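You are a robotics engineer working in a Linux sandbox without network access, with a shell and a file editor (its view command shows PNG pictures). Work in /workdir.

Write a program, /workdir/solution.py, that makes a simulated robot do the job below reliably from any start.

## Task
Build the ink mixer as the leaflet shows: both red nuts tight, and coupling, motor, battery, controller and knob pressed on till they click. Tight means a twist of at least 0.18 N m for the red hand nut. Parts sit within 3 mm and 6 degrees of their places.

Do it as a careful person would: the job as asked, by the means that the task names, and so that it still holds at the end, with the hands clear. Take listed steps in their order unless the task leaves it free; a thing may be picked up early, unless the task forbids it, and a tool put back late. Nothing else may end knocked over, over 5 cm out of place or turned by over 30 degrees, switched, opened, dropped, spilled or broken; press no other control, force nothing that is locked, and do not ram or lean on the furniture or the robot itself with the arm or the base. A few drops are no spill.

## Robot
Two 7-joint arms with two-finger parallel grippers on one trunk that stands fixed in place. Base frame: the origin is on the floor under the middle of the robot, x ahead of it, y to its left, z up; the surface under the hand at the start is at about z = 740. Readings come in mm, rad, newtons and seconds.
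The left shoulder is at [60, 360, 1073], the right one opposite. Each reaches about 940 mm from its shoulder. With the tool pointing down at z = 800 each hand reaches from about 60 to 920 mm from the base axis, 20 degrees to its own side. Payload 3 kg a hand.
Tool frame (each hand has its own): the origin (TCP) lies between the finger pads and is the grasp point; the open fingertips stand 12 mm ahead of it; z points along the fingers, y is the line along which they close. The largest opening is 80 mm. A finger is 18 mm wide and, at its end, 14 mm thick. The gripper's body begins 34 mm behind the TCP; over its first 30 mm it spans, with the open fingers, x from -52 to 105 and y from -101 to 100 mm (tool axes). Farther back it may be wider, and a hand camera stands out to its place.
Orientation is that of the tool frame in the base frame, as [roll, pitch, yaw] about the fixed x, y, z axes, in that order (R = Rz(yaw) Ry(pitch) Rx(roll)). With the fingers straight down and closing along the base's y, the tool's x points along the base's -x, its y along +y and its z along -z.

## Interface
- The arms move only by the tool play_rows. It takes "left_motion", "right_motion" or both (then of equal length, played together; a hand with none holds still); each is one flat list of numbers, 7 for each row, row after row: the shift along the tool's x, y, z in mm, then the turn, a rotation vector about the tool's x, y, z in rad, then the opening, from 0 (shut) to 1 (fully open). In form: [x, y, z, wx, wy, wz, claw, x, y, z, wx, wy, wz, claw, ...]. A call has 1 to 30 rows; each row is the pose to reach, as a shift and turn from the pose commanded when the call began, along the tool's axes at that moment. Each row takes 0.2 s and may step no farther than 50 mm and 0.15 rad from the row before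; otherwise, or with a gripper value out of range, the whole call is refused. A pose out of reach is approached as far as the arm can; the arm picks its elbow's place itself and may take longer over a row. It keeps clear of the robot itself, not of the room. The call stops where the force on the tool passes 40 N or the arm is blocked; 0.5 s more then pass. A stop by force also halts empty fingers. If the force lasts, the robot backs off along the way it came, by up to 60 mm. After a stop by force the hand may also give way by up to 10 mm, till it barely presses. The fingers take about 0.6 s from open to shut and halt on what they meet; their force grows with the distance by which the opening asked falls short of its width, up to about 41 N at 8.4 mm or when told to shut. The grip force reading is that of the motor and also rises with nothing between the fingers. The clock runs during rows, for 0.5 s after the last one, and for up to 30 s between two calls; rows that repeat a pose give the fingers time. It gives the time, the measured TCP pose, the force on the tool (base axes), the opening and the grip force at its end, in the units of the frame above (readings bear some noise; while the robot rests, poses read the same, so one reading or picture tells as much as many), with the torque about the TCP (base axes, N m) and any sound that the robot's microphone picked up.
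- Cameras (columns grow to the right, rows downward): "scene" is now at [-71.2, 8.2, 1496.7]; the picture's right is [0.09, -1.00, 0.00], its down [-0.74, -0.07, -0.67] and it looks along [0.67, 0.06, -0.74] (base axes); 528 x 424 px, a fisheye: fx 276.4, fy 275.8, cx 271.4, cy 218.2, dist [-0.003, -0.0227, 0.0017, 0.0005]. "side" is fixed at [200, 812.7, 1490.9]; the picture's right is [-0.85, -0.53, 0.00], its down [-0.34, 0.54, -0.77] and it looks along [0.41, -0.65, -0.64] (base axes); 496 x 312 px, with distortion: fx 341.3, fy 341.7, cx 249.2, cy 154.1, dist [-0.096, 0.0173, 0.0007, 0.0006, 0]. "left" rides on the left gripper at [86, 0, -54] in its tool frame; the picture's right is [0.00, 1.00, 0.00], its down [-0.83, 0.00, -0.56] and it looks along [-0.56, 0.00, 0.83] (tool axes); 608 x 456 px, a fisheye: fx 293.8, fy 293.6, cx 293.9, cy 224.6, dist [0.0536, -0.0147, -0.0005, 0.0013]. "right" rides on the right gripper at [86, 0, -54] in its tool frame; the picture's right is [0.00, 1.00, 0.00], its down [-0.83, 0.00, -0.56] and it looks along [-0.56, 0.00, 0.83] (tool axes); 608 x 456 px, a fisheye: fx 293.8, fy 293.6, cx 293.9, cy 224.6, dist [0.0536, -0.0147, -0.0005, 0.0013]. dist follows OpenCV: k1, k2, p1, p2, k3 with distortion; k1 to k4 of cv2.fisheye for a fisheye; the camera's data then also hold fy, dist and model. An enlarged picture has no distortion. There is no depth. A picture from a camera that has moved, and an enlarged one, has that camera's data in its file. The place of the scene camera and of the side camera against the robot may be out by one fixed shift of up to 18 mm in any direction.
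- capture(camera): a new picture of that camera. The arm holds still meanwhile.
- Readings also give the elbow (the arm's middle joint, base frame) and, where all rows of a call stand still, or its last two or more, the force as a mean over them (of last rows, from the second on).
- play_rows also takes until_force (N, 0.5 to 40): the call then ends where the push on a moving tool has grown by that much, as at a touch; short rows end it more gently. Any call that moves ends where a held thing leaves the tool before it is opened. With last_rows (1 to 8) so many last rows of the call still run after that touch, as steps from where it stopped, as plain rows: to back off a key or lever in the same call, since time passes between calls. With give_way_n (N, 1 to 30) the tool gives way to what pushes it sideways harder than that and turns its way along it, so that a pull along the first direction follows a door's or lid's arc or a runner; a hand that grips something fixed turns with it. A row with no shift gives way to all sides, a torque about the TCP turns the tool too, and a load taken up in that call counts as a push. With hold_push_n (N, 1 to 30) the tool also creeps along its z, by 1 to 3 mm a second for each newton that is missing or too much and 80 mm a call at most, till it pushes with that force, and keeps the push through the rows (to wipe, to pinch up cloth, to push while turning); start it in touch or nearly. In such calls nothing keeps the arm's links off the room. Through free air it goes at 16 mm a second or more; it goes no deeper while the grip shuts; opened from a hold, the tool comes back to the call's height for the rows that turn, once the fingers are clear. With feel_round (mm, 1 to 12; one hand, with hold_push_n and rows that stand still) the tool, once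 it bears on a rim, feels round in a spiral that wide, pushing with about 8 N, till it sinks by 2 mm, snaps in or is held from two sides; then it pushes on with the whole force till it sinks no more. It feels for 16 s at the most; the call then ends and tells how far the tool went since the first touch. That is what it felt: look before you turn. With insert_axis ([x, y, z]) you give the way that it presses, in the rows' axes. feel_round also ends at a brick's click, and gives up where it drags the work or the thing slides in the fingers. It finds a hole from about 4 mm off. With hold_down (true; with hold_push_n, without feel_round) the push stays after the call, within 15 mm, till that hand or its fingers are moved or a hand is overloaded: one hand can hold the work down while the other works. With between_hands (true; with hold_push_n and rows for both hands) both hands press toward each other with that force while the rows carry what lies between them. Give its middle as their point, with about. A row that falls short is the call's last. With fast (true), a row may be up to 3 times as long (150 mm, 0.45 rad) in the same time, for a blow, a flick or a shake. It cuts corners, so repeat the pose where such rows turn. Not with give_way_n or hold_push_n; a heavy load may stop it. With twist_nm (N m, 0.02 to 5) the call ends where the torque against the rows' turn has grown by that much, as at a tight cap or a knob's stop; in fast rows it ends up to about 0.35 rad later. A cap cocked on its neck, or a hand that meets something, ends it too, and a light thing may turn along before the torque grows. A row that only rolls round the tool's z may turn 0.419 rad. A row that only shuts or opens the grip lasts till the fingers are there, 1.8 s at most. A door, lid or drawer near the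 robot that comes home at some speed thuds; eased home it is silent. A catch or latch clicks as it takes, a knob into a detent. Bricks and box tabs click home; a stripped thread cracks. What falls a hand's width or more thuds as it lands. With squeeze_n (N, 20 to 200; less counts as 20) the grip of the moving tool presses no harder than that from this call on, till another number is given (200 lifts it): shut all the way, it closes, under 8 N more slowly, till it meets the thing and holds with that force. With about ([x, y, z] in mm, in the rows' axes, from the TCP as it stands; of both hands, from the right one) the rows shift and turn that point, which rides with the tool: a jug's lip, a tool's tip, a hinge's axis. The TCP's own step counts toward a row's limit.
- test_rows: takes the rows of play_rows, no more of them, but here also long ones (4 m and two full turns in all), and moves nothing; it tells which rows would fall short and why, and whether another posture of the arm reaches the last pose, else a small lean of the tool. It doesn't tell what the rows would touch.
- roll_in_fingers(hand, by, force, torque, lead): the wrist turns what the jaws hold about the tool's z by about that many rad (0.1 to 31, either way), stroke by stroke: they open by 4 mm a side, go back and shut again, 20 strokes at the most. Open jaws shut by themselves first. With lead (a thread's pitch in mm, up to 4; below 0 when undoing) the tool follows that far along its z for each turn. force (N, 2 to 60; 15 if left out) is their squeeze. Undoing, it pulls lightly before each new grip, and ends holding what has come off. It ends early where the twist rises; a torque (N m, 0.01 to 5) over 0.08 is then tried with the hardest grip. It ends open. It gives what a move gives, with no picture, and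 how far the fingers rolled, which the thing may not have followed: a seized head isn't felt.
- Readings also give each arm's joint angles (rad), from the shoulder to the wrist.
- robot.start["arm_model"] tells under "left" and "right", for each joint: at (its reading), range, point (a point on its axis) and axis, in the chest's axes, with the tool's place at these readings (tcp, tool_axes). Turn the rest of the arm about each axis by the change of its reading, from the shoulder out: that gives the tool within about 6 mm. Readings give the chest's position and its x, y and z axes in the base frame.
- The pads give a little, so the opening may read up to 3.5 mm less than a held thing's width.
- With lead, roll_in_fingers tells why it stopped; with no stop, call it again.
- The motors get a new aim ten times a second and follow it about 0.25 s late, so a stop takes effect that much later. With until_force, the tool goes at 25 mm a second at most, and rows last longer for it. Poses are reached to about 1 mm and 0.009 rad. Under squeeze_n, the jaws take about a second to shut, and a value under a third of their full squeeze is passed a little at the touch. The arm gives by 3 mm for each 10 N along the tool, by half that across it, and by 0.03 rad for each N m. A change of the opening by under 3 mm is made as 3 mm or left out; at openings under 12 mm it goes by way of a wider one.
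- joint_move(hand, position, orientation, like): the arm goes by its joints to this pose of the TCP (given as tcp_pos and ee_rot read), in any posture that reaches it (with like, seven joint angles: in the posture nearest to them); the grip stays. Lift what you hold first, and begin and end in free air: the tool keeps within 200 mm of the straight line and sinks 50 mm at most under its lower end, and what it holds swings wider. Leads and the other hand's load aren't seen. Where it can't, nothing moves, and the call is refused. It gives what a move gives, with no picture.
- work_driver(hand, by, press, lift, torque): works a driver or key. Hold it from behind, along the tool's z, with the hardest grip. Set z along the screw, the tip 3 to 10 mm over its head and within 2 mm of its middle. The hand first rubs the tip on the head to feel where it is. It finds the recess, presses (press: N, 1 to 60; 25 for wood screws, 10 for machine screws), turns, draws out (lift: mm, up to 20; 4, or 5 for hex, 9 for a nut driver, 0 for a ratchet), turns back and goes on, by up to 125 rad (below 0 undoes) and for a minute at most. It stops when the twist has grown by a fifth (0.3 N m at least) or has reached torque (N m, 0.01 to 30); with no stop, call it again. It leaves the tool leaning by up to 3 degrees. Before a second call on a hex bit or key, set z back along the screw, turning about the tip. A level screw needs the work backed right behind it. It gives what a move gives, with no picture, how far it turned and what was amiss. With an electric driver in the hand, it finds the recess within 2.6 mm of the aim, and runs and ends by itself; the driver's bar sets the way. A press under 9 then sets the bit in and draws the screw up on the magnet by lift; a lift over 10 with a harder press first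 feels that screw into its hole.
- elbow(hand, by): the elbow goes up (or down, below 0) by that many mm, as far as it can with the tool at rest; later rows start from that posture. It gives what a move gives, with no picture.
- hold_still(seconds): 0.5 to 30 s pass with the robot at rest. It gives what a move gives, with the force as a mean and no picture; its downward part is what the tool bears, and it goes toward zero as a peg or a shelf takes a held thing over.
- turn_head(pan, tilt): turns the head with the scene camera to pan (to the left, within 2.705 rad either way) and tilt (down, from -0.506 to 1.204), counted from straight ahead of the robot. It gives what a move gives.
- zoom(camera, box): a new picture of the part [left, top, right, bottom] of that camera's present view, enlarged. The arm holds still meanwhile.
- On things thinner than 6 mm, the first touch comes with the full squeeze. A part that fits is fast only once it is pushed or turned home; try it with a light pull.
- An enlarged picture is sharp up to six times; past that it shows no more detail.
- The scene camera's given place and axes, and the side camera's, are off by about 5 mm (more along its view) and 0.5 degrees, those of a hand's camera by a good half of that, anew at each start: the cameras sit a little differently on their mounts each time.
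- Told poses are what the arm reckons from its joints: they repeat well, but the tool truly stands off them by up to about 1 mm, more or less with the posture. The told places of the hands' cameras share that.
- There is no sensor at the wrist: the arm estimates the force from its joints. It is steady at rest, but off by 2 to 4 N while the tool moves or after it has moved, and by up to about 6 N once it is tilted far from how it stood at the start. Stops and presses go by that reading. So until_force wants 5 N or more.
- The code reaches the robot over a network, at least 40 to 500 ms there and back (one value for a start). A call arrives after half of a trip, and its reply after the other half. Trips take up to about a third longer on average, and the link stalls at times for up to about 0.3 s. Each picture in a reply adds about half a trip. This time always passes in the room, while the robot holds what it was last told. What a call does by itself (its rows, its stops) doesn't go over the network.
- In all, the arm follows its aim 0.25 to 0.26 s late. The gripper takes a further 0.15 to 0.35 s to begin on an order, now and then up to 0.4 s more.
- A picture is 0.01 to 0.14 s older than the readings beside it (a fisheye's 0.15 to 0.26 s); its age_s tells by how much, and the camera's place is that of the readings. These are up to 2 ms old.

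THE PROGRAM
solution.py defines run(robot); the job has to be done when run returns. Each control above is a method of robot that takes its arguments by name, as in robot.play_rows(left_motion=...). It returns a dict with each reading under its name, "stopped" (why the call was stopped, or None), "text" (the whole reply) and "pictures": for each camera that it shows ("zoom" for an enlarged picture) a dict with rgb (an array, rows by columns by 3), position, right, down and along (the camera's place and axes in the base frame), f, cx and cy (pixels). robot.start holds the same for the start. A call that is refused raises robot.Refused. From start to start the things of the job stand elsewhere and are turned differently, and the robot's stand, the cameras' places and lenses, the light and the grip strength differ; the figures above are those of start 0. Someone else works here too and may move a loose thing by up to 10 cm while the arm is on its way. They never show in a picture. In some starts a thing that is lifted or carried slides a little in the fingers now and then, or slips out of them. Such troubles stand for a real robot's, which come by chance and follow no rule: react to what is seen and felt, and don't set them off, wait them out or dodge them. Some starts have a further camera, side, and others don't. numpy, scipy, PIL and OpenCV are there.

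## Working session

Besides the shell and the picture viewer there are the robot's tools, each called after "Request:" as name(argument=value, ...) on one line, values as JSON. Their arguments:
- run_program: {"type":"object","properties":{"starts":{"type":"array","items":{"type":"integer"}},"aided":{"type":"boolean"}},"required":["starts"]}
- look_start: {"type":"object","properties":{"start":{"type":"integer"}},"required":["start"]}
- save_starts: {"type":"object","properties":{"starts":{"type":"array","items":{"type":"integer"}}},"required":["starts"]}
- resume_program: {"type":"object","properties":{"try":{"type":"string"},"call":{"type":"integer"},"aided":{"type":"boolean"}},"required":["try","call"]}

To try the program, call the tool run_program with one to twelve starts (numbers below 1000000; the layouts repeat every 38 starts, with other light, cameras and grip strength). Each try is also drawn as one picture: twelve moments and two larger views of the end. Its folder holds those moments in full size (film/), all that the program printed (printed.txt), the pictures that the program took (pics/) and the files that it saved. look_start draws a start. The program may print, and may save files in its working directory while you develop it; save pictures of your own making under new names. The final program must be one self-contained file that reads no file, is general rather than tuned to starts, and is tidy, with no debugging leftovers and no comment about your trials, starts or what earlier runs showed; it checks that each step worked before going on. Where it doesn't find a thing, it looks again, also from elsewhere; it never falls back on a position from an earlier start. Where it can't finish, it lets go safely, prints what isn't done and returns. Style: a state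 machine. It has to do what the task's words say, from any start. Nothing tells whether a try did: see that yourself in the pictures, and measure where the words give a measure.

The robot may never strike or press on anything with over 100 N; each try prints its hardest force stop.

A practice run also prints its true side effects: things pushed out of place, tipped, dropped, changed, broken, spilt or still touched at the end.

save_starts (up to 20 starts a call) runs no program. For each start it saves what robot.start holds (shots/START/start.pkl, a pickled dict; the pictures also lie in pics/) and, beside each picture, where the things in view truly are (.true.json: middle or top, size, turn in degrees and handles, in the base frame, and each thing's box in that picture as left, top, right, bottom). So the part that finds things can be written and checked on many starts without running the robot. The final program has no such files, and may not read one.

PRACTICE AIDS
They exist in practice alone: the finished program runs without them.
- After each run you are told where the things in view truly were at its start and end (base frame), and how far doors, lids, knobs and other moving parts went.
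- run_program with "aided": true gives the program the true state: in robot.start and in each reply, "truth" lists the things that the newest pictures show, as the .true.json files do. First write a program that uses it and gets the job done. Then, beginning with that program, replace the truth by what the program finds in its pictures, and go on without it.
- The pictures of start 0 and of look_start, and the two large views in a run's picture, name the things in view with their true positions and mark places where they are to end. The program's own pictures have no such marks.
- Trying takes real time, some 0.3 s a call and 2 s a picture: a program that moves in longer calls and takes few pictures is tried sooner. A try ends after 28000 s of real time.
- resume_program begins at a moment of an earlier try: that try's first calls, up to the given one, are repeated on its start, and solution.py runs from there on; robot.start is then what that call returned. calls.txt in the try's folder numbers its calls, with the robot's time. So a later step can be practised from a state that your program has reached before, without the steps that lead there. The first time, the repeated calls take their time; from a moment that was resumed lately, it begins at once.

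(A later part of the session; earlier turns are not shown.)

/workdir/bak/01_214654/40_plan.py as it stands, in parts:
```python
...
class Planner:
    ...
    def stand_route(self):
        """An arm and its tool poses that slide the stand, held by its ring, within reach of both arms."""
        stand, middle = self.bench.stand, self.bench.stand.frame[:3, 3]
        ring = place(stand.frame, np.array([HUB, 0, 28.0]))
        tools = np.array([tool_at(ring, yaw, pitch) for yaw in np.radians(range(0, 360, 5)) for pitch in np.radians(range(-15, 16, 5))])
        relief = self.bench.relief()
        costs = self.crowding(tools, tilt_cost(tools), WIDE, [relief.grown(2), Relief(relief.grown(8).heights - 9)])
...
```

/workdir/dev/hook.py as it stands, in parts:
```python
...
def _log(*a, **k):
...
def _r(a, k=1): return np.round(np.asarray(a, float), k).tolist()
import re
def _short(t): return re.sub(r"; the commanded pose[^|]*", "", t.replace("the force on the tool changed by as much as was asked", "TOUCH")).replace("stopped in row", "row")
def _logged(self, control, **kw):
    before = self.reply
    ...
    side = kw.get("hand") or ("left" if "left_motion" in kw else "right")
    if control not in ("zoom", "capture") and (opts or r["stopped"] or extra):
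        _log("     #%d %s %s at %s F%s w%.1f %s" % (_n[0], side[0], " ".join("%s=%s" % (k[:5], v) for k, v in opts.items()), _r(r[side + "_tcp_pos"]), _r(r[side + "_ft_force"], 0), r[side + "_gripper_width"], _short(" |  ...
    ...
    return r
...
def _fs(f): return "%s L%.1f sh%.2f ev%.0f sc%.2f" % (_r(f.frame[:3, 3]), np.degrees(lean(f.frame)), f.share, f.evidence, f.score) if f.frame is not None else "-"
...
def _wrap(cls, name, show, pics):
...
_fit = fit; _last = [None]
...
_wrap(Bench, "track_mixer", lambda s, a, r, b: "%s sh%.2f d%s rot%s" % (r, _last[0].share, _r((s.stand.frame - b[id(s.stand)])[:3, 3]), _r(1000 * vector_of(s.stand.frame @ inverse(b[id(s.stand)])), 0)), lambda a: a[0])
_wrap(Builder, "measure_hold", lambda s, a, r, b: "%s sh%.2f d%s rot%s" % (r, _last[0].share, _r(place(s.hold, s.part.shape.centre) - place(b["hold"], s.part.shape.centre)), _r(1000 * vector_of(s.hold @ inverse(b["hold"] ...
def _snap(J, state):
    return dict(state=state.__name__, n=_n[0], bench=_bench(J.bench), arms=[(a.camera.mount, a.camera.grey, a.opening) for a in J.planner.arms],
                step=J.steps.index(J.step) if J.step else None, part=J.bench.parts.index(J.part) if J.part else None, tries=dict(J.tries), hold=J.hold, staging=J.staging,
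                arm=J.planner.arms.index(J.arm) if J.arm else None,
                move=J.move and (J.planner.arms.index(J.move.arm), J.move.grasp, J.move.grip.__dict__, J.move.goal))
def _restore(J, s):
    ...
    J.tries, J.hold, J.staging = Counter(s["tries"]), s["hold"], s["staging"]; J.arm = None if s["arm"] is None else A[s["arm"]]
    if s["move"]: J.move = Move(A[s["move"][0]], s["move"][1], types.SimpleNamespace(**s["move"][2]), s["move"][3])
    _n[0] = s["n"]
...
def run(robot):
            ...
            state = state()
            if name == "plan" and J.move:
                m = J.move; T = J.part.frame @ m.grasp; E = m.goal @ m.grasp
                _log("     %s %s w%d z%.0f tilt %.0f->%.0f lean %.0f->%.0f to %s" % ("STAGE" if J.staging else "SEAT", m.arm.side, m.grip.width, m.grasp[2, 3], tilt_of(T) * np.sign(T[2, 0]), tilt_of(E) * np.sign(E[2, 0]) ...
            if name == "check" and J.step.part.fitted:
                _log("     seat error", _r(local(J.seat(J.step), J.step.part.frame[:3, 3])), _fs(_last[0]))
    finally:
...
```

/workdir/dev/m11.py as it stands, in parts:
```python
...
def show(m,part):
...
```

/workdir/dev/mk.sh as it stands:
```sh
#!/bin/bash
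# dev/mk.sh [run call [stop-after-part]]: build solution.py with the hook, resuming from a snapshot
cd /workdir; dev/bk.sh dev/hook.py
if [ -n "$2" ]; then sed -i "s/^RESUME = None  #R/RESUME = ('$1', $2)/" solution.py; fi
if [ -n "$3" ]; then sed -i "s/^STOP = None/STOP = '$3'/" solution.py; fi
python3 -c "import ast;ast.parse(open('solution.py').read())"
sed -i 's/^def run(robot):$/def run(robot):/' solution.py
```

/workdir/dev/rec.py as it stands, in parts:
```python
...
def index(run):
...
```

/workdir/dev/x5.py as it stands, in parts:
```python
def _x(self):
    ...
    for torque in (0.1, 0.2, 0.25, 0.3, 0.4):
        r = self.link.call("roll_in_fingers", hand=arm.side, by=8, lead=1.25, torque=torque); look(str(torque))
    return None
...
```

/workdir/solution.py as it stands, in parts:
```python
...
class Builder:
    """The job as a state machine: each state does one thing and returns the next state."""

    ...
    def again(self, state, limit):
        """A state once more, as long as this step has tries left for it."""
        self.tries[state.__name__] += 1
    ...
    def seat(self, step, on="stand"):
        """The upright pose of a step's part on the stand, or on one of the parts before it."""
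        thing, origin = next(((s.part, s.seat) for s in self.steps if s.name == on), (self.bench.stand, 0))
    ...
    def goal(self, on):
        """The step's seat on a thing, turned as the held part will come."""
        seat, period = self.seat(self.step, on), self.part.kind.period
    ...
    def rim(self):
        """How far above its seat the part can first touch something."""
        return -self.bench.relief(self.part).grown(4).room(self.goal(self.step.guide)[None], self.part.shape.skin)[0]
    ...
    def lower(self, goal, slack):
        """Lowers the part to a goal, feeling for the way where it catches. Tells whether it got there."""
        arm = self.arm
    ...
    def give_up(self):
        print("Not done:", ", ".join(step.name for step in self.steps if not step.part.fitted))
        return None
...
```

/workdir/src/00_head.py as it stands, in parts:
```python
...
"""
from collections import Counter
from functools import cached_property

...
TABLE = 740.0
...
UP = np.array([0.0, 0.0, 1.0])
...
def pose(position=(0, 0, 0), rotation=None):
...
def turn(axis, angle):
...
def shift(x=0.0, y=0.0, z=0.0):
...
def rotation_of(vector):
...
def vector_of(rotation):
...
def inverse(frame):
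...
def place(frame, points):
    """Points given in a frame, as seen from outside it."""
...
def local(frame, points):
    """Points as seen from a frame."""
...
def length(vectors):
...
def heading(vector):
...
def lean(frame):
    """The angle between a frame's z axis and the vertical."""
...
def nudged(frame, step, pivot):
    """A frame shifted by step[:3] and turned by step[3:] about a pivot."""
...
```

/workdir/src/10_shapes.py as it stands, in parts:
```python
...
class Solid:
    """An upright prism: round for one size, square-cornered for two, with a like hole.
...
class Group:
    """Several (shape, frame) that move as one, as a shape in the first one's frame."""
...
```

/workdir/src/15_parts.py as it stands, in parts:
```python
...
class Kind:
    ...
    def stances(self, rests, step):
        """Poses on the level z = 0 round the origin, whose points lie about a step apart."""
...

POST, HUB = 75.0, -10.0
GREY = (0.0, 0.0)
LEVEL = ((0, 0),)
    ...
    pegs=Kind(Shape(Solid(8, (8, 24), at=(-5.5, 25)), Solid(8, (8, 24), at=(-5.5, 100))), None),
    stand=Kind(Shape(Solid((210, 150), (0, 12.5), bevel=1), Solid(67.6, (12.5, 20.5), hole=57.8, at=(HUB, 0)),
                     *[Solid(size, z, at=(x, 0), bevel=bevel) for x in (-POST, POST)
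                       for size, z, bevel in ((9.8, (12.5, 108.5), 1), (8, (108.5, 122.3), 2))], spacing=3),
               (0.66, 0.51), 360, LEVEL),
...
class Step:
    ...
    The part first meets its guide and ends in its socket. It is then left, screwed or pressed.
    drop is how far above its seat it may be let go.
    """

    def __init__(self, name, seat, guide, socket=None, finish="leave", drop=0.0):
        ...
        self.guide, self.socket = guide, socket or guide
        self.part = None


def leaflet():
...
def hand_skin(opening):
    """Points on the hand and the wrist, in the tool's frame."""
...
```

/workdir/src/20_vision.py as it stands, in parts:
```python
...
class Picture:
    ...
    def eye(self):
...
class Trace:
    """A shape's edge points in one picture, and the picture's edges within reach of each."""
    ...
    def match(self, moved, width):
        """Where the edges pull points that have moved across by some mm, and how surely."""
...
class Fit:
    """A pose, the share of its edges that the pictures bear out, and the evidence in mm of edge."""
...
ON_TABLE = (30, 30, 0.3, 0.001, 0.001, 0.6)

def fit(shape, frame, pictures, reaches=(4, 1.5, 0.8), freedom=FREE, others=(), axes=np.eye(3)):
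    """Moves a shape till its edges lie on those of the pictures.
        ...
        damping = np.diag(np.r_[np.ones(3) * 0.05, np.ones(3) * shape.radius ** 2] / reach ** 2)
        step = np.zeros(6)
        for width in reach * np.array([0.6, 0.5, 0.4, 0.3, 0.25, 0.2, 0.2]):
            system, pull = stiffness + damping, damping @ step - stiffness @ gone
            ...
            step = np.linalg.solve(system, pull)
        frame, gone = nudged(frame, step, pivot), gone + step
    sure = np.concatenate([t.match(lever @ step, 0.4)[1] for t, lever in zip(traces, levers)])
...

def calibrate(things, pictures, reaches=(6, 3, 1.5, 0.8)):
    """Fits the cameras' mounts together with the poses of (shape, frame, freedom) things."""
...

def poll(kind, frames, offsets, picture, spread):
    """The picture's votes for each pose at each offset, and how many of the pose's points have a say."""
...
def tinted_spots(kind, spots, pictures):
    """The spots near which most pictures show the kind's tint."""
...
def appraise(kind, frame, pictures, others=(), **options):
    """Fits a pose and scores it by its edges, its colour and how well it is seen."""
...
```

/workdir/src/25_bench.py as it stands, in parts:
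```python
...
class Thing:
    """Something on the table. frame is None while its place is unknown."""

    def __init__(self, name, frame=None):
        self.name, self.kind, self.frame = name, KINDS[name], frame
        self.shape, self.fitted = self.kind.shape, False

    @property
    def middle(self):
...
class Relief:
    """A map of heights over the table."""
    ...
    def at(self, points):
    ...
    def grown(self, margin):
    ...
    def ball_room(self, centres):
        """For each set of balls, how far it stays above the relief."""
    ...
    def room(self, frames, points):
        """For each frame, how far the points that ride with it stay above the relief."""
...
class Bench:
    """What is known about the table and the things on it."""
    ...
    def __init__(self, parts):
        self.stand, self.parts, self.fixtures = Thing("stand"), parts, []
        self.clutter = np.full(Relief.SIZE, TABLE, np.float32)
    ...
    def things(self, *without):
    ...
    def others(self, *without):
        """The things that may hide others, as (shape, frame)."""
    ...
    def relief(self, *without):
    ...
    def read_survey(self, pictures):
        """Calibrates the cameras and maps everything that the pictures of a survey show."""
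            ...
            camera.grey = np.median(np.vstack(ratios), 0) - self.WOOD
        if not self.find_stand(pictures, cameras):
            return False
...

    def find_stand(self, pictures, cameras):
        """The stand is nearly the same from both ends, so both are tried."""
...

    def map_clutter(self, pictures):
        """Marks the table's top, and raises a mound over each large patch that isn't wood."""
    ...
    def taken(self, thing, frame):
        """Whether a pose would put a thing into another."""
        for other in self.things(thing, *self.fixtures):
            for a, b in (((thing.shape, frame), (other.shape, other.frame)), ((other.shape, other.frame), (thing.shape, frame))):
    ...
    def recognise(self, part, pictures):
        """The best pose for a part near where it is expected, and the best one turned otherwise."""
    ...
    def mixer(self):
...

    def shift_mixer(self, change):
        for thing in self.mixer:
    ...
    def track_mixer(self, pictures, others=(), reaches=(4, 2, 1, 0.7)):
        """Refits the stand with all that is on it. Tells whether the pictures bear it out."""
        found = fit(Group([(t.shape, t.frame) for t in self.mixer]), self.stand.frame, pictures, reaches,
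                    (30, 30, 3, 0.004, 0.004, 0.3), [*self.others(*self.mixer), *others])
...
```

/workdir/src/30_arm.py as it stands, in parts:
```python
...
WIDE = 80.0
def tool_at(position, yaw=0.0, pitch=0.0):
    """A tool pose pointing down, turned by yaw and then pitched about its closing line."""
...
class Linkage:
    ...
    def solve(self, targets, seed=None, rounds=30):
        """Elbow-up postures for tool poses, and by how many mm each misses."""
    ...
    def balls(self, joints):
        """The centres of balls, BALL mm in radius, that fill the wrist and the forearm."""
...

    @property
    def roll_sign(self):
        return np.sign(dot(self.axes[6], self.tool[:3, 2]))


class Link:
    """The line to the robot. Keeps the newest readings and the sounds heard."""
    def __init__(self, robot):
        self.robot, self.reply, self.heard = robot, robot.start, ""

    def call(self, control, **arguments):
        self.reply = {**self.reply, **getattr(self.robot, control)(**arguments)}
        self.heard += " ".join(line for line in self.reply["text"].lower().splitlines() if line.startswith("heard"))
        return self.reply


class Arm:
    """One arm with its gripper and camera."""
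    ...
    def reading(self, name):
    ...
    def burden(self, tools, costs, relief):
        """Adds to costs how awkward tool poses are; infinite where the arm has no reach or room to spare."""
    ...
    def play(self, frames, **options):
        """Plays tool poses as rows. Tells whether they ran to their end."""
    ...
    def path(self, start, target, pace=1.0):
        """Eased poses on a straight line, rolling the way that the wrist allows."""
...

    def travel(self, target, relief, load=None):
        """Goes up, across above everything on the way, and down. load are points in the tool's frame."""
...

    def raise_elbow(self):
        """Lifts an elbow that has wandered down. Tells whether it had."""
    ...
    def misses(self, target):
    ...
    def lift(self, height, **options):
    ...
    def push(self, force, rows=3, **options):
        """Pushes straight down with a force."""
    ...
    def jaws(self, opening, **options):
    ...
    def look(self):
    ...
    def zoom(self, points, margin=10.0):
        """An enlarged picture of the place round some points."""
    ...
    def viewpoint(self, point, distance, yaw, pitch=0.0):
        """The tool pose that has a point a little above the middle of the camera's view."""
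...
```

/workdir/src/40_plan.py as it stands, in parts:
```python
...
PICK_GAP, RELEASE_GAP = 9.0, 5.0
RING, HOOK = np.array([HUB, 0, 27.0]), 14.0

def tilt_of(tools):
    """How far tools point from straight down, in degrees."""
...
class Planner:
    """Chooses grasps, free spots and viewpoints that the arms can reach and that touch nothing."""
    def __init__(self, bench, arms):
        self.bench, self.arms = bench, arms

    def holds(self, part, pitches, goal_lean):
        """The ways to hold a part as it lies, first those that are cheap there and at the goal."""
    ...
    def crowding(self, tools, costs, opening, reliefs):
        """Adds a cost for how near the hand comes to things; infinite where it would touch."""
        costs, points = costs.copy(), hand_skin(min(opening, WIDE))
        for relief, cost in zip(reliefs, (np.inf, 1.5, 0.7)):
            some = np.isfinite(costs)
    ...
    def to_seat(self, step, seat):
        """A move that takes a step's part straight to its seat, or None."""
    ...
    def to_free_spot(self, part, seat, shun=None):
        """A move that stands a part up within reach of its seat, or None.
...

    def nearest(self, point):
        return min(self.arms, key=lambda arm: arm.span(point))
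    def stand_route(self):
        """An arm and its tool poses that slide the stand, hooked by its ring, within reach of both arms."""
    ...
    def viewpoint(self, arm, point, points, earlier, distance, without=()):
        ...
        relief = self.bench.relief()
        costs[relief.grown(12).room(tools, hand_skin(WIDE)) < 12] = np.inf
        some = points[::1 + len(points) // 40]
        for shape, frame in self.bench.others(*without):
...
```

```bash
cd /workdir
python3 - <<'E'
def sub(p,a,b):
    s=open(p).read(); assert s.count(a)==1,(p,a,s.count(a)); open(p,'w').write(s.replace(a,b))
sub('src/15_parts.py','''Solid((210, 150), (0, 12.5), bevel=1), Solid(67.6, (12.5, 20.5), hole=57.8, at=(HUB, 0)),
                     *[Solid(size, z, at=(x, 0), bevel=bevel) for x in (-POST, POST)
                       for size, z, bevel in ((9.8, (12.5, 108.5), 1), (8, (108.5, 122.3), 2))], spacing=3),''',
'''Solid((210, 150), (0, 14), bevel=2.6), Solid(67.6, (14, 21.5), hole=57.1, at=(HUB, 0), bevel=0.2),
                     *[Solid(size, z, at=(x, 0), bevel=0.2) for x in (-POST, POST)
                       for size, z in ((9.9, (14, 109.7)), (8, (109.7, 121)), (6, (121, 123)))], spacing=3),''')
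sub('src/15_parts.py','''        self.part = None
''','''        self.part, self.clicked = Thing(name), False
''')
sub('src/40_plan.py','np.array([HUB, 0, 27.0])','np.array([HUB, 0, 28.0])')
# bench
sub('src/25_bench.py','''        self.shape, self.fitted = self.kind.shape, False
''','''        self.shape, self.fitted, self.not_at = self.kind.shape, False, []
''')
sub('src/25_bench.py','''    """Something on the table. frame is None while its place is unknown."""
''','''    """Something on the table. frame is None while its place is unknown.

    not_at are the places where a close look didn't find it.
    """
''')
sub('src/25_bench.py','Thing("stand"), parts, []','Thing("stand", np.eye(4)), parts, []')
sub('src/25_bench.py','if not self.find_stand(pictures, cameras):','if not self.find_mixer(pictures):')
s=open('src/25_bench.py').read()
a=s.index('    def find_stand('); b=s.index('    def map_clutter')
s=s[:a]+'''    def find_mixer(self, pictures):
        """Searches for the stand and calibrates the cameras by it. It is nearly the same from both ends."""
        kind, grid, group = self.stand.kind, Relief.grid(48).reshape(-1, 3), self.group
        guesses = search(kind, kind.stances(LEVEL, 12), tinted_spots(kind, grid, pictures), 8, pictures)
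        cameras = list(dict.fromkeys(picture.camera for picture in pictures))
        before, trials = [camera.mount for camera in cameras], []
        for frame in [g @ turn("z", angle) for g in guesses[:1] for angle in (0, np.pi)]:
            frame = calibrate(group, frame, pictures, (12, 8, 5, 3, 1.5))
            trials.append((fit(group, frame, pictures, (1.5,), ON_TABLE), [camera.mount for camera in cameras]))
            for camera, mount in zip(cameras, before):
                camera.mount = mount
        best, mounts = max(trials, key=lambda trial: trial[0].share, default=(Fit(None), before))
        if best.share < 0.5:
            return False
        self.shift_mixer(best.frame @ inverse(self.stand.frame))
        for camera, mount in zip(cameras, mounts):
            camera.mount = mount
        return True

'''+s[b:]
s=s.replace('''    def shift_mixer(self, change):''','''    @property
    def group(self):
        return Group([(thing.shape, thing.frame) for thing in self.mixer])

    def shift_mixer(self, change):''')
s=s.replace('fit(Group([(t.shape, t.frame) for t in self.mixer]), self.stand.frame,','fit(self.group, self.stand.frame,')
s=s.replace('''        """Whether a pose would put a thing into another."""
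''','''        """Whether a pose would put a thing into another, or where it was seen not to be."""
        if any(length(spot - place(frame, thing.shape.centre)) < 12 for spot in thing.not_at):
            return True
''')
open('src/25_bench.py','w').write(s)
# calibrate: one shape
s=open('src/20_vision.py').read()
a=s.index('def calibrate('); b=s.index('def poll(')
s=s[:a]+'''def calibrate(shape, frame, pictures, reaches):
    """Fits the cameras' mounts together with the pose of a shape that stands on the table."""
    cameras = list(dict.fromkeys(p.camera for p in pictures))
    stiffness = np.diag(1 / np.array(ON_TABLE + (3, 3, 3, 0.006, 0.006, 0.006) * len(cameras)) ** 2)
    gone = np.zeros(len(stiffness))
    for reach in reaches:
        traces = [t for t in (Trace(p, shape, frame, reach, ()) for p in pictures) if len(t.points)]
        pivot, levers = place(frame, shape.centre), []
        for trace in traces:
            lever = np.zeros((len(trace.points), 1 + len(cameras), 6))
            lever[:, 0] = np.c_[trace.across, np.cross(trace.points - pivot, trace.across)]
            across, points = trace.across @ trace.picture.frame[:3, :3], local(trace.picture.frame, trace.points)
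            lever[:, 1 + cameras.index(trace.picture.camera)] = -np.c_[across, np.cross(points, across)]
            levers.append(lever.reshape(len(lever), -1))
        step = settle(traces, levers, reach, 0.03, stiffness, gone, np.zeros_like(stiffness))
        frame, gone = nudged(frame, step[:6], pivot), gone + step
        for camera, change in zip(cameras, step[6:].reshape(-1, 6)):
            camera.mount = camera.mount @ pose(change[:3], rotation_of(change[3:]))
    return frame


'''+s[b:]
old=s[s.index('        step = np.zeros(6)\n        for width in reach'):s.index('        frame, gone = nudged(frame, step, pivot), gone + step')]
s=s.replace(old,'        step = settle(traces, levers, reach, 0.2, stiffness, gone, damping)\n')
s=s.replace('def fit(shape, frame,','''def settle(traces, levers, reach, trust, stiffness, gone, damping):
    """The step that lays traces on the pictures' edges, against a spring already stretched by gone."""
    step = np.zeros(len(gone))
    for width in reach * np.array([0.6, 0.5, 0.4, 0.3, 0.25, 0.2, 0.2]):
        system, pull = stiffness + damping, damping @ step - stiffness @ gone
        for trace, lever in zip(traces, levers):
            aim, sure = trace.match(lever @ step, width)
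            weight = trust * sure * trace.extent * np.where(trace.contour, 1, 0.4) / max(width, trace.grain) ** 2
            system, pull = system + (lever.T * weight) @ lever, pull + lever.T @ (weight * aim)
        step = np.linalg.solve(system, pull)
    return step


def fit(shape, frame,''')
open('src/20_vision.py','w').write(s)
# link
sub('src/30_arm.py','''        self.robot, self.reply, self.heard = robot, robot.start, ""

    def call(self, control, **arguments):
        self.reply = {**self.reply, **getattr(self.robot, control)(**arguments)}
        self.heard += " ".join(line for line in self.reply["text"].lower().splitlines() if line.startswith("heard"))
        return self.reply
''','''        self.robot, self.reply, self.sounds = robot, robot.start, []

    def call(self, control, **arguments):
        try:
            self.reply = {**self.reply, **getattr(self.robot, control)(**arguments)}
        except self.robot.Refused as refusal:
            self.reply = {**self.reply, "stopped": "refused", "text": str(refusal)}
        for line in self.reply["text"].lower().splitlines():
            if line.startswith("heard"):
                self.sounds += re.findall("snap|click|pop", line)
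        return self.reply
''')
sub('src/00_head.py','from collections import Counter\n','import re\nfrom collections import Counter\n')
# planner: shun failed tool poses
sub('src/40_plan.py','''        self.bench, self.arms = bench, arms

    def holds''','''        self.bench, self.arms, self.failed = bench, arms, []

    def holds''')
sub('src/40_plan.py','''        """Adds a cost for how near the hand comes to things; infinite where it would touch."""
        costs, points = costs.copy(), hand_skin(min(opening, WIDE))
''','''        """Adds a cost for how near the hand comes to things and to poses that failed; infinite where it would touch."""
        costs, points = costs.copy(), hand_skin(min(opening, WIDE))
        for failed in self.failed:
            change = inverse(failed) @ tools
            costs += 8 * np.exp(-(length(change[:, :3, 3]) / 60) ** 2 - (length(vector_of(change)) / 0.6) ** 2)
''')
E
cat > src/45_scout.py <<'E'


# ------------------------------------------------------------------ looking

class Scout:
    """Takes the hand cameras round the bench, one arm at a time, and notes what they show."""

    VIEWS = dict(left=((550, 400, 0), (600, 580, -90), (720, 620, -90), (800, 550, -135), (700, 300, -90), (750, 150, 45)),
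                 right=((550, -150, 0), (600, -300, 90), (720, -300, 90), (800, -300, -45), (650, -50, -90), (650, 100, 135)))

    def __init__(self, bench, planner):
        self.bench, self.planner, self.arms = bench, planner, planner.arms

    def park(self, arm):
        home = tool_at((420, 480 * arm.out, 1080))
        if arm.misses(home) > 20:
            arm.travel(home, self.bench.relief())

    def call_up(self, arm):
        """Gives an arm the table to itself."""
        for other in self.arms:
            if other is not arm:
                self.park(other)

    def survey(self, aside=(0, 0)):
        """Wide pictures of the whole table."""
        pictures = []
        for arm in self.arms:
            self.call_up(arm)
            arm.opening = WIDE
            for x, y, yaw in self.VIEWS[arm.side]:
                arm.travel(tool_at((x + aside[0], y + aside[1], TABLE + 240), np.radians(yaw), 0.25), self.bench.relief())
                pictures.append(arm.look())
        return pictures

    def visit(self, arm, thing, earlier, distance):
        """Brings a camera to a new side of a thing."""
        self.call_up(arm)
        view = self.planner.viewpoint(arm, thing.middle, thing.points, earlier, distance, (thing,))
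        if view is None:
            return False
        if not arm.travel(view, self.bench.relief(), opening=WIDE):
            self.planner.failed.append(view)
        return arm.misses(view) < 40

    def tour(self, arm, thing, count, distance, margin=None):
        """Pictures of a thing from several sides: enlarged with a margin, or wide without one."""
        pictures = []
        for _ in range(count + 1):
            if len(pictures) < count and self.visit(arm, thing, pictures, distance):
                pictures.append(arm.look() if margin is None else arm.zoom(thing.points, margin))
        return pictures

    def look_round(self, thing):
        """Wide pictures of the place round where a thing was."""
        return self.tour(self.planner.nearest(thing.middle), thing, 4, 240)

    def tune_cameras(self):
        """Calibrates both cameras closely on the stand. Tells whether it was where it was thought to be."""
        bench = self.bench
        pictures = [picture for arm in self.arms[::-1] for picture in self.tour(arm, bench.stand, 3, 170, 0)]
        if not bench.track_mixer(pictures):
            return False
        bench.shift_mixer(calibrate(bench.group, bench.stand.frame, pictures, (3, 1.5, 1, 0.7)) @ inverse(bench.stand.frame))
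        return True

    def find_mixer(self):
        return self.bench.find_mixer(self.look_round(self.bench.stand)) or self.bench.find_mixer(self.survey())

    def locate(self, part):
        """Looks closely at a loose part till it is clear how it lies. Tells whether it is there."""
        arm, pictures, best = self.planner.nearest(part.middle), [], Fit(None)
        for _ in range(4):
            if self.visit(arm, part, pictures, 110 + part.shape.radius):
                pictures.append(arm.zoom(part.points, 22))
            if len(pictures) > 1:
                best, rival = self.bench.recognise(part, pictures)
                if best.score < 0.24:
                    part.not_at.append(part.middle)
                    return False
                part.frame = best.frame
                if best.score > 0.36 and best.evidence - rival.evidence > 8 + 0.15 * best.evidence:
                    break
        if best.score > 0.33:
            part.not_at = []
        return best.score > 0.33

    def inspect(self, arm, part):
        """Looks from two sides at the mixer round a part. Gives the part's fit, or None if the mixer isn't there."""
        pictures = self.tour(arm, part, 2, 120 + part.shape.radius, 40)
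        if not self.bench.track_mixer(pictures, [(part.shape, part.frame)] * (not part.fitted)):
            return None
        return max((appraise(part.kind, shift(z=height) @ part.frame, pictures, self.bench.others(part), reaches=(4, 2, 1.2, 0.7))
                    for height in (0, 5, 10)), key=lambda each: each.evidence)
E
cat > src/50_job.py <<'E'


# ------------------------------------------------------------------ the job

class Builder:
    """The job as a state machine: each state does one thing and returns the next state."""

    def __init__(self, robot):
        self.link, self.steps = Link(robot), leaflet()
        self.bench = Bench([step.part for step in self.steps])
        self.planner = Planner(self.bench, [Arm(self.link, side) for side in ("left", "right")])
        self.scout = Scout(self.bench, self.planner)
        self.step = self.part = self.move = self.arm = self.hold = self.origin = None
        self.staging, self.reviewed, self.tries = False, False, Counter()

    def run(self):
        state = self.survey
        while state:
            state = state()

    def again(self, state, limit, otherwise=None):
        """A state once more, as long as this step has tries left for it."""
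        self.tries[state.__name__] += 1
        return state if self.tries[state.__name__] <= limit else otherwise or self.give_up

    def seat(self, step, on="stand"):
        """The upright pose of a step's part on the stand, or on one of the parts before it."""
        thing, origin = next(((s.part, s.seat) for s in self.steps if s.name == on), (self.bench.stand, 0))
        keyed = thing if thing.kind.period > 6 else self.bench.stand
        return pose(place(thing.frame, step.seat - origin)) @ turn("z", heading(keyed.frame[:3, 0]))

    def seated(self, step, frame):
        """Whether a pose is that of a step's part in its place."""
        seat = self.seat(step, step.socket)
        error = local(seat, place(frame, step.part.shape.centre)) - step.part.shape.centre
        return length(error[:2]) < 2.6 and abs(error[2]) < 2.2 and step.part.kind.angle(frame, seat) < 0.09

    # -------------------------------------------------------------- getting ready

    def survey(self):
        count = self.tries["survey"]
        if not self.bench.read_survey(self.scout.survey((-40 * count, 50 * count))):
            return self.again(self.survey, 2)
        return self.draw_stand

    def draw_stand(self):
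        """Slides the stand to where both arms reach it, with the fingers hooked in its ring."""
        route, stand = self.planner.stand_route(), self.bench.stand
        if route is None:
            return self.tune_cameras
        arm, tools = route
        self.scout.call_up(arm)
        arm.travel(shift(z=120) @ tools[0], self.bench.relief(), opening=HOOK)
        seen = self.bench.track_mixer([arm.zoom(stand.points, 0)])
        if seen and arm.misses(shift(z=120) @ tools[0]) < 6:
            hook = pose(place(stand.frame, RING), tools[0][:3, :3])
            if arm.move(shift(z=40) @ hook, pace=0.7) and arm.move(hook, until_force=10):
                arm.jaws(HOOK + 16)
                before = arm.tool
                arm.play([tool @ inverse(tools[0]) @ before for tool in tools[1:] + tools[-1:] * 2])
                self.bench.shift_mixer(pose((arm.tool - before)[:3, 3] * (1, 1, 0)))
                arm.jaws(HOOK)
            arm.lift(hook[2, 3] + 120 - arm.tool[2, 3], rest=2)
            seen = self.bench.track_mixer([arm.zoom(stand.points, 0)], reaches=(10, 5, 2, 1))
        if not seen and not self.scout.find_mixer():
            return self.give_up
        if length(place(stand.frame, RING) - tools[-1][:3, 3]) < 30:
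            return self.tune_cameras
        self.planner.failed.append(tools[0])
        return self.again(self.draw_stand, 2, self.tune_cameras)

    def tune_cameras(self):
        if self.scout.tune_cameras():
            return self.next_step
        return self.again(self.draw_stand, 4) if self.scout.find_mixer() else self.give_up

    def next_step(self):
        self.step = next((step for step in self.steps if not step.part.fitted), None)
        if self.step is None:
            return self.finish if self.reviewed else self.review
        self.part, self.tries, self.planner.failed = self.step.part, Counter(), []
        return self.locate

    # -------------------------------------------------------------- fetching a part

    def locate(self):
        if self.part.frame is None or not self.scout.locate(self.part):
            return self.again(self.search, 8)
        return self.again(self.plan, 14)

    def search(self):
        """Looks round the part's last place, and if that is no help, over the whole table."""
        part, count = self.part, self.tries["search"]
        if part.frame is None or count % 3 == 0:
            pictures = self.scout.survey((-25 * (count % 4), 40 * (count % 3 - 1)))
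        else:
            pictures = self.scout.look_round(part)
        if count == 5:
            part.not_at = []
        self.bench.review(part, pictures)
        return self.locate

    def plan(self):
        part, wanted, seat = self.part, self.step.part, self.seat(self.step, self.step.socket)
        self.move = self.planner.to_seat(self.step, seat) if part is wanted else None
        self.staging = self.move is None
        if self.staging:
            self.move = self.planner.to_free_spot(part, seat, None if part is wanted else wanted.middle)
        return self.pick if self.move else self.again(self.make_room, 3)

    def make_room(self):
        """Turns to a loose neighbour of a part that can't be taken, to lay it elsewhere."""
        wanted = self.step.part
        near = [part for part in self.bench.things(wanted, self.part, *self.bench.mixer, *self.bench.fixtures)
                if length(part.middle - wanted.middle) < 90 + part.shape.radius]
        self.part = min(near, key=lambda part: length(part.middle - wanted.middle), default=wanted)
        return self.locate

    def pick(self):
        part, move = self.part, self.move
        self.arm = arm = move.arm
        self.scout.call_up(arm)
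        opening = move.grip.width + 2 * PICK_GAP
        if not arm.travel(shift(z=40) @ part.frame @ move.grasp, self.bench.relief(), opening=opening):
            return self.pick_failed
        seen = fit(part.shape, part.frame, [arm.zoom(part.points)], (3, 1.5, 0.8), (5, 5, 0.3, 0.003, 0.003, 0.02),
                   self.bench.others(part))
        if seen.share < 0.4:
            return self.pick_failed
        part.frame = self.origin = seen.frame
        grasp = part.frame @ move.grasp
        if not (arm.move(shift(z=12) @ grasp, until_force=10) and arm.move(grasp, rest=1, until_force=10)):
            return self.pick_failed
        error = inverse(arm.tool) @ grasp
        arm.jaws(0, squeeze_n=200)
        if abs(arm.width - move.grip.width + 1) > 3.5:
            arm.jaws(opening)
            return self.pick_failed
        self.hold = shift(error[0, 3], 0, error[2, 3]) @ turn("y", vector_of(error)[1]) @ inverse(move.grasp)
        if self.step.finish == "screw" and length((part.frame - self.seat(self.step))[:2, 3]) < 4:
            return self.unscrew
        arm.lift(20, pace=0.5)
        return self.set_down if self.staging else self.carry

    def pick_failed(self):
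        self.planner.failed.append(self.part.frame @ self.move.grasp)
        self.arm.lift(40, pace=0.5)
        return self.again(self.locate, 1, self.again(self.search, 8))

    def unscrew(self):
        """Takes a nut that sits badly off its post again."""
        for _ in range(5):
            if self.link.call("roll_in_fingers", hand=self.arm.side, by=-31, lead=-LEAD, force=40)["stopped"]:
                break
        self.arm.jaws(0)
        self.arm.lift(20, pace=0.3)
        return self.carry

    # -------------------------------------------------------------- carrying a part

    @property
    def holding(self):
        return self.arm.width > self.move.grip.width / 2

    def tool_for(self, frame):
        return frame @ inverse(self.hold)

    def bring(self, frame):
        """Carries the held part to a pose in free air. Tells whether it got there."""
        load = place(self.hold, self.part.shape.points)
        return self.arm.travel(self.tool_for(frame), self.bench.relief(self.part), load) and self.holding

    def measure_hold(self, picture):
        """Refits the part in the fingers, where it may have slid or swung. Tells whether it was seen there."""
        tool, fits = self.arm.tool, []
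        for slide in (0, 5, 10, 16):
            for angle in (0, -0.2, 0.2):
                seen = fit(self.part.shape, shift(z=-slide) @ tool @ turn("y", angle) @ self.hold, [picture], (4, 2, 1, 0.7),
                           (1.5, 0.15, 1.5, 0.004, 0.03, 0.004), axes=tool[:3, :3])
                fits.append((seen.evidence - (3 + 0.02 * seen.extent) * bool(slide or angle), seen))
        seen = max(fits, key=lambda each: each[0])[1]
        if seen.share > 0.35:
            self.hold = inverse(tool) @ seen.frame
        self.part.frame = tool @ self.hold
        return seen.share > 0.35

    def let_go(self):
        self.part.frame = self.arm.tool @ self.hold
        self.arm.jaws(self.move.grip.width + 2 * RELEASE_GAP)
        self.hold = None
        self.arm.lift(30, pace=0.5)

    def lay(self, goal):
        """Lays the held part down by feel. Tells whether it could."""
        arm = self.arm
        if not self.bring(shift(z=25) @ goal):
            return False
        self.measure_hold(arm.zoom(place(arm.tool @ self.hold, self.part.shape.points)))
        if arm.move(self.tool_for(shift(z=5) @ goal), until_force=8):
            arm.move(self.tool_for(shift(z=-4) @ goal), pace=0.05, until_force=5)
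        self.let_go()
        self.part.frame = goal
        return True

    def set_down(self):
        if not self.lay(self.move.goal):
            return self.put_back
        self.part = self.step.part
        return self.locate

    def put_back(self):
        """Gives up this hold: the part goes back to where it lay, unless it has slipped out."""
        if self.holding:
            self.planner.failed.append(self.move.goal @ self.move.grasp)
            if self.lay(self.origin):
                return self.locate
        return self.again(self.put_back, 6) if self.holding else self.dropped

    def dropped(self):
        below = self.arm.tool[:3, 3]
        self.part.frame, self.hold = shift(*below[:2], self.bench.relief(self.part).at(below)), None
        return self.again(self.search, 8)

    # -------------------------------------------------------------- fitting a part

    def goal(self, on):
        """The step's seat on a thing, turned as the held part will come."""
        seat, period = self.seat(self.step, on), self.part.kind.period
        spin = heading((inverse(seat) @ self.move.goal)[:3, 0])
        return seat @ turn("z", period * round(spin / period) if period > 3 else spin)

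    def rim(self):
        """How far above its seat the part can first touch something."""
        return -self.bench.relief(self.part).grown(4).room(self.goal(self.step.guide)[None], self.part.shape.skin)[0]

    def carry(self):
        """Brings the part over its place and measures both in one picture."""
        arm, part, step = self.arm, self.part, self.step
        heights = [self.rim() + 14]
        if step.seat[2] + heights[0] < 90:
            heights.insert(0, 135 - step.seat[2])
        for height in heights:
            if not self.bring(shift(z=height) @ self.goal(step.guide)):
                return self.put_back
            held = place(arm.tool @ self.hold, part.shape.points)
            picture = arm.zoom(np.vstack([held, held - 40 * UP]), 25)
            if not self.measure_hold(picture):
                return self.put_back
            if not self.bench.track_mixer([picture], [(part.shape, part.frame)]):
                return self.find_mixer
        return self.insert

    def find_mixer(self):
        if self.hold is not None and not self.lay(self.origin):
            return self.put_back
        return self.again(self.locate, 6) if self.scout.find_mixer() else self.give_up

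    def lower(self, goal, slack):
        """Lowers the part to a goal, feeling for the way where it catches. Tells whether it got there."""
        arm = self.arm
        for feels_left in (2, 1, 0):
            arm.move(self.tool_for(shift(z=-1) @ goal), until_force=7)
            if (arm.tool @ self.hold - goal)[2, 3] < slack:
                return True
            if not feels_left or not self.holding:
                return False
            arm.push(10, feel_round=4)
            goal = shift(*(arm.tool @ self.hold - goal)[:2, 3]) @ goal

    def insert(self):
        arm, step, rim = self.arm, self.step, self.rim()
        entry = self.goal(step.guide)
        slack = dict(leave=3 + step.drop, screw=rim - 1.5, press=rim - 2)[step.finish]
        self.listen()
        arm.move(self.tool_for(shift(z=rim + 4) @ entry), pace=0.1, rest=1, until_force=10)
        entered = step.guide == step.socket or self.lower(shift(z=rim - 14) @ entry, 3)
        if entered and self.lower(self.goal(step.socket), slack):
            return dict(leave=self.release, screw=self.screw, press=self.press)[step.finish]
        if not self.holding:
            return self.release
        arm.lift(max(rim + 10 - (arm.tool @ self.hold - entry)[2, 3], 10), pace=0.2)
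        return self.carry if self.again(self.insert, 8) == self.insert and self.tries["insert"] % 3 else self.put_back

    def screw(self):
        """Turns the nut till the twist tells that it is tight. The pads slip at about the first twist asked for."""
        for torque in (0.3, 0.3, 0.3, 0.29, 0.26, 0.23):
            stopped = self.link.call("roll_in_fingers", hand=self.arm.side, by=31, lead=LEAD, torque=torque)["stopped"]
            self.step.fast = "torque" in (stopped or "")
            if self.step.fast:
                break
        return self.release

    def listen(self, step=None):
        """Takes in the sounds heard so far: a click is a step's own, a pop may have been any pressed part."""
        for sound in self.link.sounds:
            if sound == "pop":
                for each in self.steps:
                    each.fast &= each.finish != "press"
            elif step:
                step.fast = True
        self.link.sounds = []

    def bear_down(self):
        """Presses straight down till the part clicks, the second time harder."""
        for force in (30, 35):
            self.arm.lift(-24, pace=0.03, until_force=force)
            self.listen(self.step)
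            if self.step.fast:
                break

    def press(self):
        self.bear_down()
        return self.release

    def release(self):
        self.let_go()
        self.part.frame = self.goal(self.step.socket)
        return self.check

    def check(self):
        step, part = self.step, self.part
        found = self.scout.inspect(self.arm, part)
        if found is None:
            return self.again(self.check, 3) if self.scout.find_mixer() else self.give_up
        if found.share < 0.4:
            part.fitted = False
            return self.locate
        part.frame, off = found.frame, (found.frame - self.seat(step, step.socket))[:3, 3]
        part.fitted = self.seated(step, part.frame) and (step.fast or step.finish == "leave")
        if part.fitted:
            return self.next_step
        if step.finish != "screw" and length(off[:2]) < 3 and off[2] < 10 and lean(part.frame) < 0.15:
            return self.again(self.press_home, 2, self.locate)
        return self.locate

    def press_home(self):
        """Presses on a part from above with the fingertips."""
        route = self.planner.press_point(self.step)
        if route is None:
            return self.locate
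        self.arm, tool, opening = route
        self.scout.call_up(self.arm)
        self.listen()
        if self.arm.travel(shift(z=8) @ tool, self.bench.relief(), opening=opening):
            self.arm.lift(-16, pace=0.1, until_force=8)
            if self.step.finish == "press":
                self.bear_down()
            self.arm.lift(30, pace=0.5)
        return self.check

    # -------------------------------------------------------------- ending

    def review(self):
        self.reviewed = True
        return self.next_step

    def give_up(self):
        if self.hold is not None and self.holding:
            self.lay(self.origin)
        print("Not done:", ", ".join(step.name for step in self.steps if not step.part.fitted))
        return self.finish

    def finish(self):
        self.scout.call_up(None)
        return None


def run(robot):
    Builder(robot).run()
E
```

```text
(no output)
```

```bash
cd /workdir && cat > dev/ed.py <<'E'
def sub(p,a,b):
    p='/workdir/'+p; s=open(p).read(); assert s.count(a)==1,(p,a[:80],s.count(a)); open(p,'w').write(s.replace(a,b))
def between(p,a,b,new):
    p='/workdir/'+p; s=open(p).read(); assert s.count(a)==1,(p,a,s.count(a)); i=s.index(a); j=s.index(b,i+1) if b else len(s); open(p,'w').write(s[:i]+new+s[j:])
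E
python3 - <<'E'
import sys; sys.path.insert(0,'dev')
from ed import *
J='src/50_job.py'
sub('src/15_parts.py','''        self.part, self.clicked = Thing(name), False
''','''        self.part, self.fast, self.shaken = Thing(name), False, False
''')
sub('src/15_parts.py','''    drop is how far above its seat it may be let go.
''','''    drop is how far above its seat it may be let go. fast tells that it clicked or is tight,
    and shaken that it may have popped off since.
''')
sub('src/15_parts.py','POST, HUB = 75.0, -10.0','POST, HUB, LEAD = 75.0, -10.0, 1.25')
between(J,'    def seated(','    # ----','''    def done(self, step):
        """Whether a step's part was last seen in its place, and is fast there if it has to be."""
        seat, part = self.seat(step, step.socket), step.part
        error = local(seat, part.middle) - part.shape.centre
        askew = part.kind.angle(part.frame, seat) if part.kind.period > 3 else lean(part.frame)
        return length(error[:2]) < 2.6 and abs(error[2]) < 2.2 and askew < 0.09 and (step.fast or step.finish == "leave")

''')
between(J,'    def next_step(','    # ----','''    def next_step(self):
        self.listen()
        left = [step for step in self.steps if not step.part.fitted] or [step for step in self.steps if step.shaken]
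        if not left:
            return self.finish if self.reviewed else self.review
        self.step, self.part, self.tries, self.planner.failed = left[0], left[0].part, Counter(), []
        return self.press_home if self.part.fitted else self.locate

''')
sub(J,'''            return self.again(self.search, 8)
        return self.again(self.plan, 14)
''','''            return self.again(self.search, 8)
        if self.part is self.step.part and self.done(self.step):
            self.part.fitted = True
            return self.next_step
        return self.again(self.plan, 14)
''')
sub(J,'''        return self.again(self.locate, 1, self.again(self.search, 8))
''','''        self.tries["pick"] += 1
        return self.locate if self.tries["pick"] % 2 else self.again(self.search, 8)
''')
sub(J,'''        self.arm.jaws(0)
        self.arm.lift(20, pace=0.3)
        return self.carry
''','''        self.arm.jaws(0)
        return self.carry if self.arm.lift(20, pace=0.1, until_force=15) else self.release
''')
sub(J,'''        return self.carry if self.again(self.insert, 8) == self.insert and self.tries["insert"] % 3 else self.put_back
''','''        self.tries["insert"] += 1
        return self.carry if self.tries["insert"] % 3 else self.put_back
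''')
sub(J,'''        self.listen()
        arm.move(self.tool_for(shift(z=rim + 4)''','''        self.listen()
        step.fast = False
        arm.move(self.tool_for(shift(z=rim + 4)''')
between(J,'    def listen(','    def bear_down','''    def listen(self, step=None):
        """Takes in the sounds heard so far: a click is a step's own, a pop may have been any pressed part."""
        for sound in self.link.sounds:
            if step:
                step.fast = sound != "pop"
            for each in self.steps:
                each.shaken |= sound == "pop" and each.finish == "press" and each.part.fitted
        self.link.sounds = []

''')
between(J,'    def check(','    def give_up','''    def check(self):
        step, part = self.step, self.part
        found = self.scout.inspect(self.arm, part)
        if found is None:
            return self.again(self.check, 3) if self.scout.find_mixer() else self.give_up
        if found.share < 0.4:
            part.fitted = False
            return self.locate
        part.frame, off = found.frame, (found.frame - self.seat(step, step.socket))[:3, 3]
        part.fitted = self.done(step)
        if part.fitted:
            return self.next_step
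        if step.finish != "screw" and length(off[:2]) < 3 and off[2] < 10 and lean(part.frame) < 0.15:
            return self.again(self.press_home, 2, self.locate)
        return self.locate

    def press_home(self):
        """Presses on a part from above with the fingertips: lightly, unless it has to click."""
        self.step.shaken = False
        self.arm, tool = self.planner.press_point(self.part)
        if tool is None:
            return self.next_step if self.part.fitted else self.locate
        self.scout.call_up(self.arm)
        if self.arm.travel(shift(z=8) @ tool, self.bench.relief(), opening=HOOK):
            self.arm.lift(-16, pace=0.1, until_force=8)
            if self.step.finish == "press":
                self.bear_down()
            self.arm.lift(30, pace=0.5)
        return self.check

    # -------------------------------------------------------------- ending

    def review(self):
        """Looks over the finished mixer. A part on top that isn't seen in its place is looked at again."""
        self.reviewed, motor = True, next(step.part for step in self.steps if step.name == "motor")
        pictures = self.scout.tour(self.planner.nearest(motor.middle), motor, 3, 200, 60)
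        self.bench.track_mixer(pictures)
        for step in self.steps:
            if step.finish != "leave" and step.name != "coupling":
                part = step.part
                seen = appraise(part.kind, part.frame, pictures, self.bench.others(part), reaches=(2, 1))
                part.fitted = seen.views < 0.8 or seen.share > 0.4 and length((seen.frame - part.frame)[:3, 3]) < 2.5
        return self.next_step

''')
between('src/30_arm.py','    def travel(','    def raise_elbow','''    def travel(self, target, relief, load=None, opening=None):
        """Goes up, across above everything on the way, and down. Tells whether it got there.

        load are points in the tool's frame. A new opening is made once the hand is up.
        """
        opening = self.opening if opening is None else min(opening, WIDE)
        start, points = self.tool, hand_skin(max(self.width, opening))
        points = points if load is None else np.vstack([points, load])
        route = np.array([start] + self.path(start, target, 3 / 8))
        room = np.minimum(relief.grown(14).room(route, points),
                          relief.ball_room(self.linkage.balls(self.linkage.solve(route)[0])) - 20)
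        level = (route[:, 2, 3] - room).max() + 12
        if load is None and length(target[:2, 3] - start[:2, 3]) > 220:
            level = max(level, TABLE + 165)
        up, over = (shift(z=max(level - end[2, 3], 0)) @ end for end in (start, target))
        rise, descends, rest = self.path(start, up), level > target[2, 3], [target] * 2
        if opening != self.opening and room[0] < 0:
            if not self.play(rise):
                return False
            rise = []
        self.opening = opening
        if not self.play(rise + self.path(up, over) + ([] if descends else rest)):
            return False
        if self.raise_elbow() or descends:
            return self.play(self.path(self.tool, target) + rest) and self.misses(target) < 6
        return self.misses(target) < 6

''')
sub('src/40_plan.py','''    def nearest(self, point):''','''    def press_point(self, part):
        """An arm and its tool pose, if there is one, with the fingertips on a part's top."""
        tools = np.array([tool_at(part.middle, yaw) for yaw in np.radians(range(0, 360, 10))])
        tools[:, 2, 3] -= self.bench.relief().room(tools, hand_skin(HOOK))
        around = self.bench.relief(part)
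        costs = self.crowding(shift(z=-4) @ tools, np.zeros(len(tools)), HOOK, [around.grown(margin) for margin in (0, 4, 8)])
        costs = np.array([arm.burden(tools, costs, around) for arm in self.arms])
        side, best = np.unravel_index(costs.argmin(), costs.shape)
        return self.arms[side], tools[best] if np.isfinite(costs.min()) else None

    def nearest(self, point):''')
sub('src/40_plan.py','''        costs[relief.grown(12).room(tools, hand_skin(WIDE)) < 12] = np.inf
''','''        costs = self.crowding(shift(z=-10) @ tools, costs, WIDE, [relief.grown(12)])
''')
# hook
H='dev/hook.py'
sub(H,'''staging=J.staging,
''','''staging=J.staging, origin=J.origin, reviewed=J.reviewed, flags=[(s.fast, s.shaken) for s in J.steps], failed=list(J.planner.failed),
''')
sub(H,'''    if s["move"]: J.move''','''    J.origin, J.reviewed, J.planner.failed = s.get("origin"), s.get("reviewed", False), s.get("failed", [])
    for t, v in zip(J.steps, s.get("flags", [(t.part.fitted, False) for t in J.steps])): t.fast, t.shaken = v
    if s["move"]: J.move''')
sub(H,'''            if name == "check" and J.step.part.fitted:
                _log("     seat error", _r(local(J.seat(J.step), J.step.part.frame[:3, 3])), _fs(_last[0]))''','''            if name == "check" and J.step.part.frame is not None:
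                _log("     seat error", _r(local(J.seat(J.step, J.step.socket), J.step.part.frame[:3, 3])), _fs(_seen[0]) if _seen[0] else None, "fast" * J.step.fast)
            if name in ("survey", "search"):
                _log("     found", " ".join("%s%s" % (p.name[:3], "?" if p.frame is None else "(%.0f,%.0f L%.0f)" % (*p.middle[:2], np.degrees(lean(p.frame)))) for p in J.bench.parts if not p.fitted))
            if name in ("survey", "tune_cameras"):
                _log("     mounts", [(_r(a.camera.mount[:3, 3]), _r(1000 * vector_of(a.camera.mount), 0)) for a in J.planner.arms], "stand", _r(J.bench.stand.frame[:3, 3]))''')
sub(H,'''def _snap(J, state):''','''_seen = [None]; _inspect = Scout.inspect
def _insp(self, *a):
    _seen[0] = _inspect(self, *a); return _seen[0]
Scout.inspect = _insp
_travel = Arm.travel
def _trav(self, target, *a, **k):
    r = _travel(self, target, *a, **k)
    if not r: _log("     TRAVEL SHORT", self.side, "miss %.0f" % self.misses(target), "to", _r(target[:3, 3], 0), "tilt %.0f" % tilt_of(target), "joints", _r(self.reading("joint angles"), 2))
    return r
Arm.travel = _trav
_wrap(Bench, "review", lambda s, a, r, b: "", lambda a: a[1])
_wrap(Bench, "read_survey", lambda s, a, r, b: r, lambda a: a[0])
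def _snap(J, state):''')
sub(H,'''"%s sh%.2f d%s rot%s" % (r, _last[0].share, _r(place(s.hold''','''"%s sh%.2f d%s rot%s" % (r, _fit(s.part.shape, s.part.frame, a[:1], (0.7,)).share, _r(place(s.hold''')
sub(H,'''    if control not in ("zoom", "capture") and (opts or r["stopped"] or extra):''','''    if r["stopped"] == "refused": _log("     REFUSED", control, r["text"][:200])
    if control not in ("zoom", "capture") and (opts or r["stopped"] or extra):''')
sub(H,'''            if name == "plan" and J.move:''','''            if name == "plan" and not J.move: _log("     NO PLAN")
            if name == "plan" and J.move:''')
E
cat > dev/sum.py <<'E'
"""sum.py RUN...: states in short and whatever was out of the ordinary"""
import sys,glob,re
for pat in sys.argv[1:]:
  for run in sorted(glob.glob(f'/workdir/runs/{pat}*')):
    try: L=open(run+'/log.txt').read().splitlines()
    except FileNotFoundError: print(run,'no log'); continue
    out=[]; cur=''; n=0
    for l in L:
        m=re.match(r'\[(\d+)\] t(\d+) (\w+) ?(\w*)',l)
        if m:
            n,t,s,p=m.groups()
            if s=='locate' and p!=cur: cur=p; out.append(f'{p[:4]}@{n}')
            if s=='set_down': out.append('S')
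            elif s not in('locate','plan','pick','carry','insert','release','check','next_step','press','screw','survey','tune_cameras','review'): out.append(f'{s.upper()}@{n}')
            if s=='carry' and last=='insert': out.append(f'RETRY@{n}')
            if s=='locate' and last=='check': out.append(f'BAD@{n}')
            last=s; continue
        if 'feel_=' in l: out.append('f')
        if 'TRAVEL SHORT' in l: out.append('short'+re.search(r'miss (\d+)',l)[1])
        for key,tag in(('leant on','LEANT'),('REFUSED','REFUSED'),('NO PLAN','NOPLAN'),('left the tool','SLIP'),('blocked','BLOCKED'),('passed 40','FORCE')):
            if key in l: out.append(tag)
        m=re.search(r'heard: ([^|]*)',l)
        if m and m[1].strip()!='snap': out.append('heard:'+m[1].strip())
        m=re.search(r'measure_hold.* d\[(.*?)\] rot\[(.*?)\]',l)
        if m:
            d=max(abs(float(x)) for x in m[1].split(',')); r=max(abs(float(x)) for x in m[2].split(','))
            if d>2.5 or r>60: out.append(f'slid{d:.0f}/{r:.0f}')
        if re.search(r'(measure_hold|track_mixer).*False',l): out.append(l.split()[0][:5]+'False')
    err=open(run+'/printed.txt').read().strip().splitlines()[-1:] 
    print(run.split('/')[-1],f't{t}',' '.join(out),err or '')
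E
dev/mk.sh && python3 -c "
import sys; sys.path.insert(0,'dev'); import viz"
```

```text
(no output)
```

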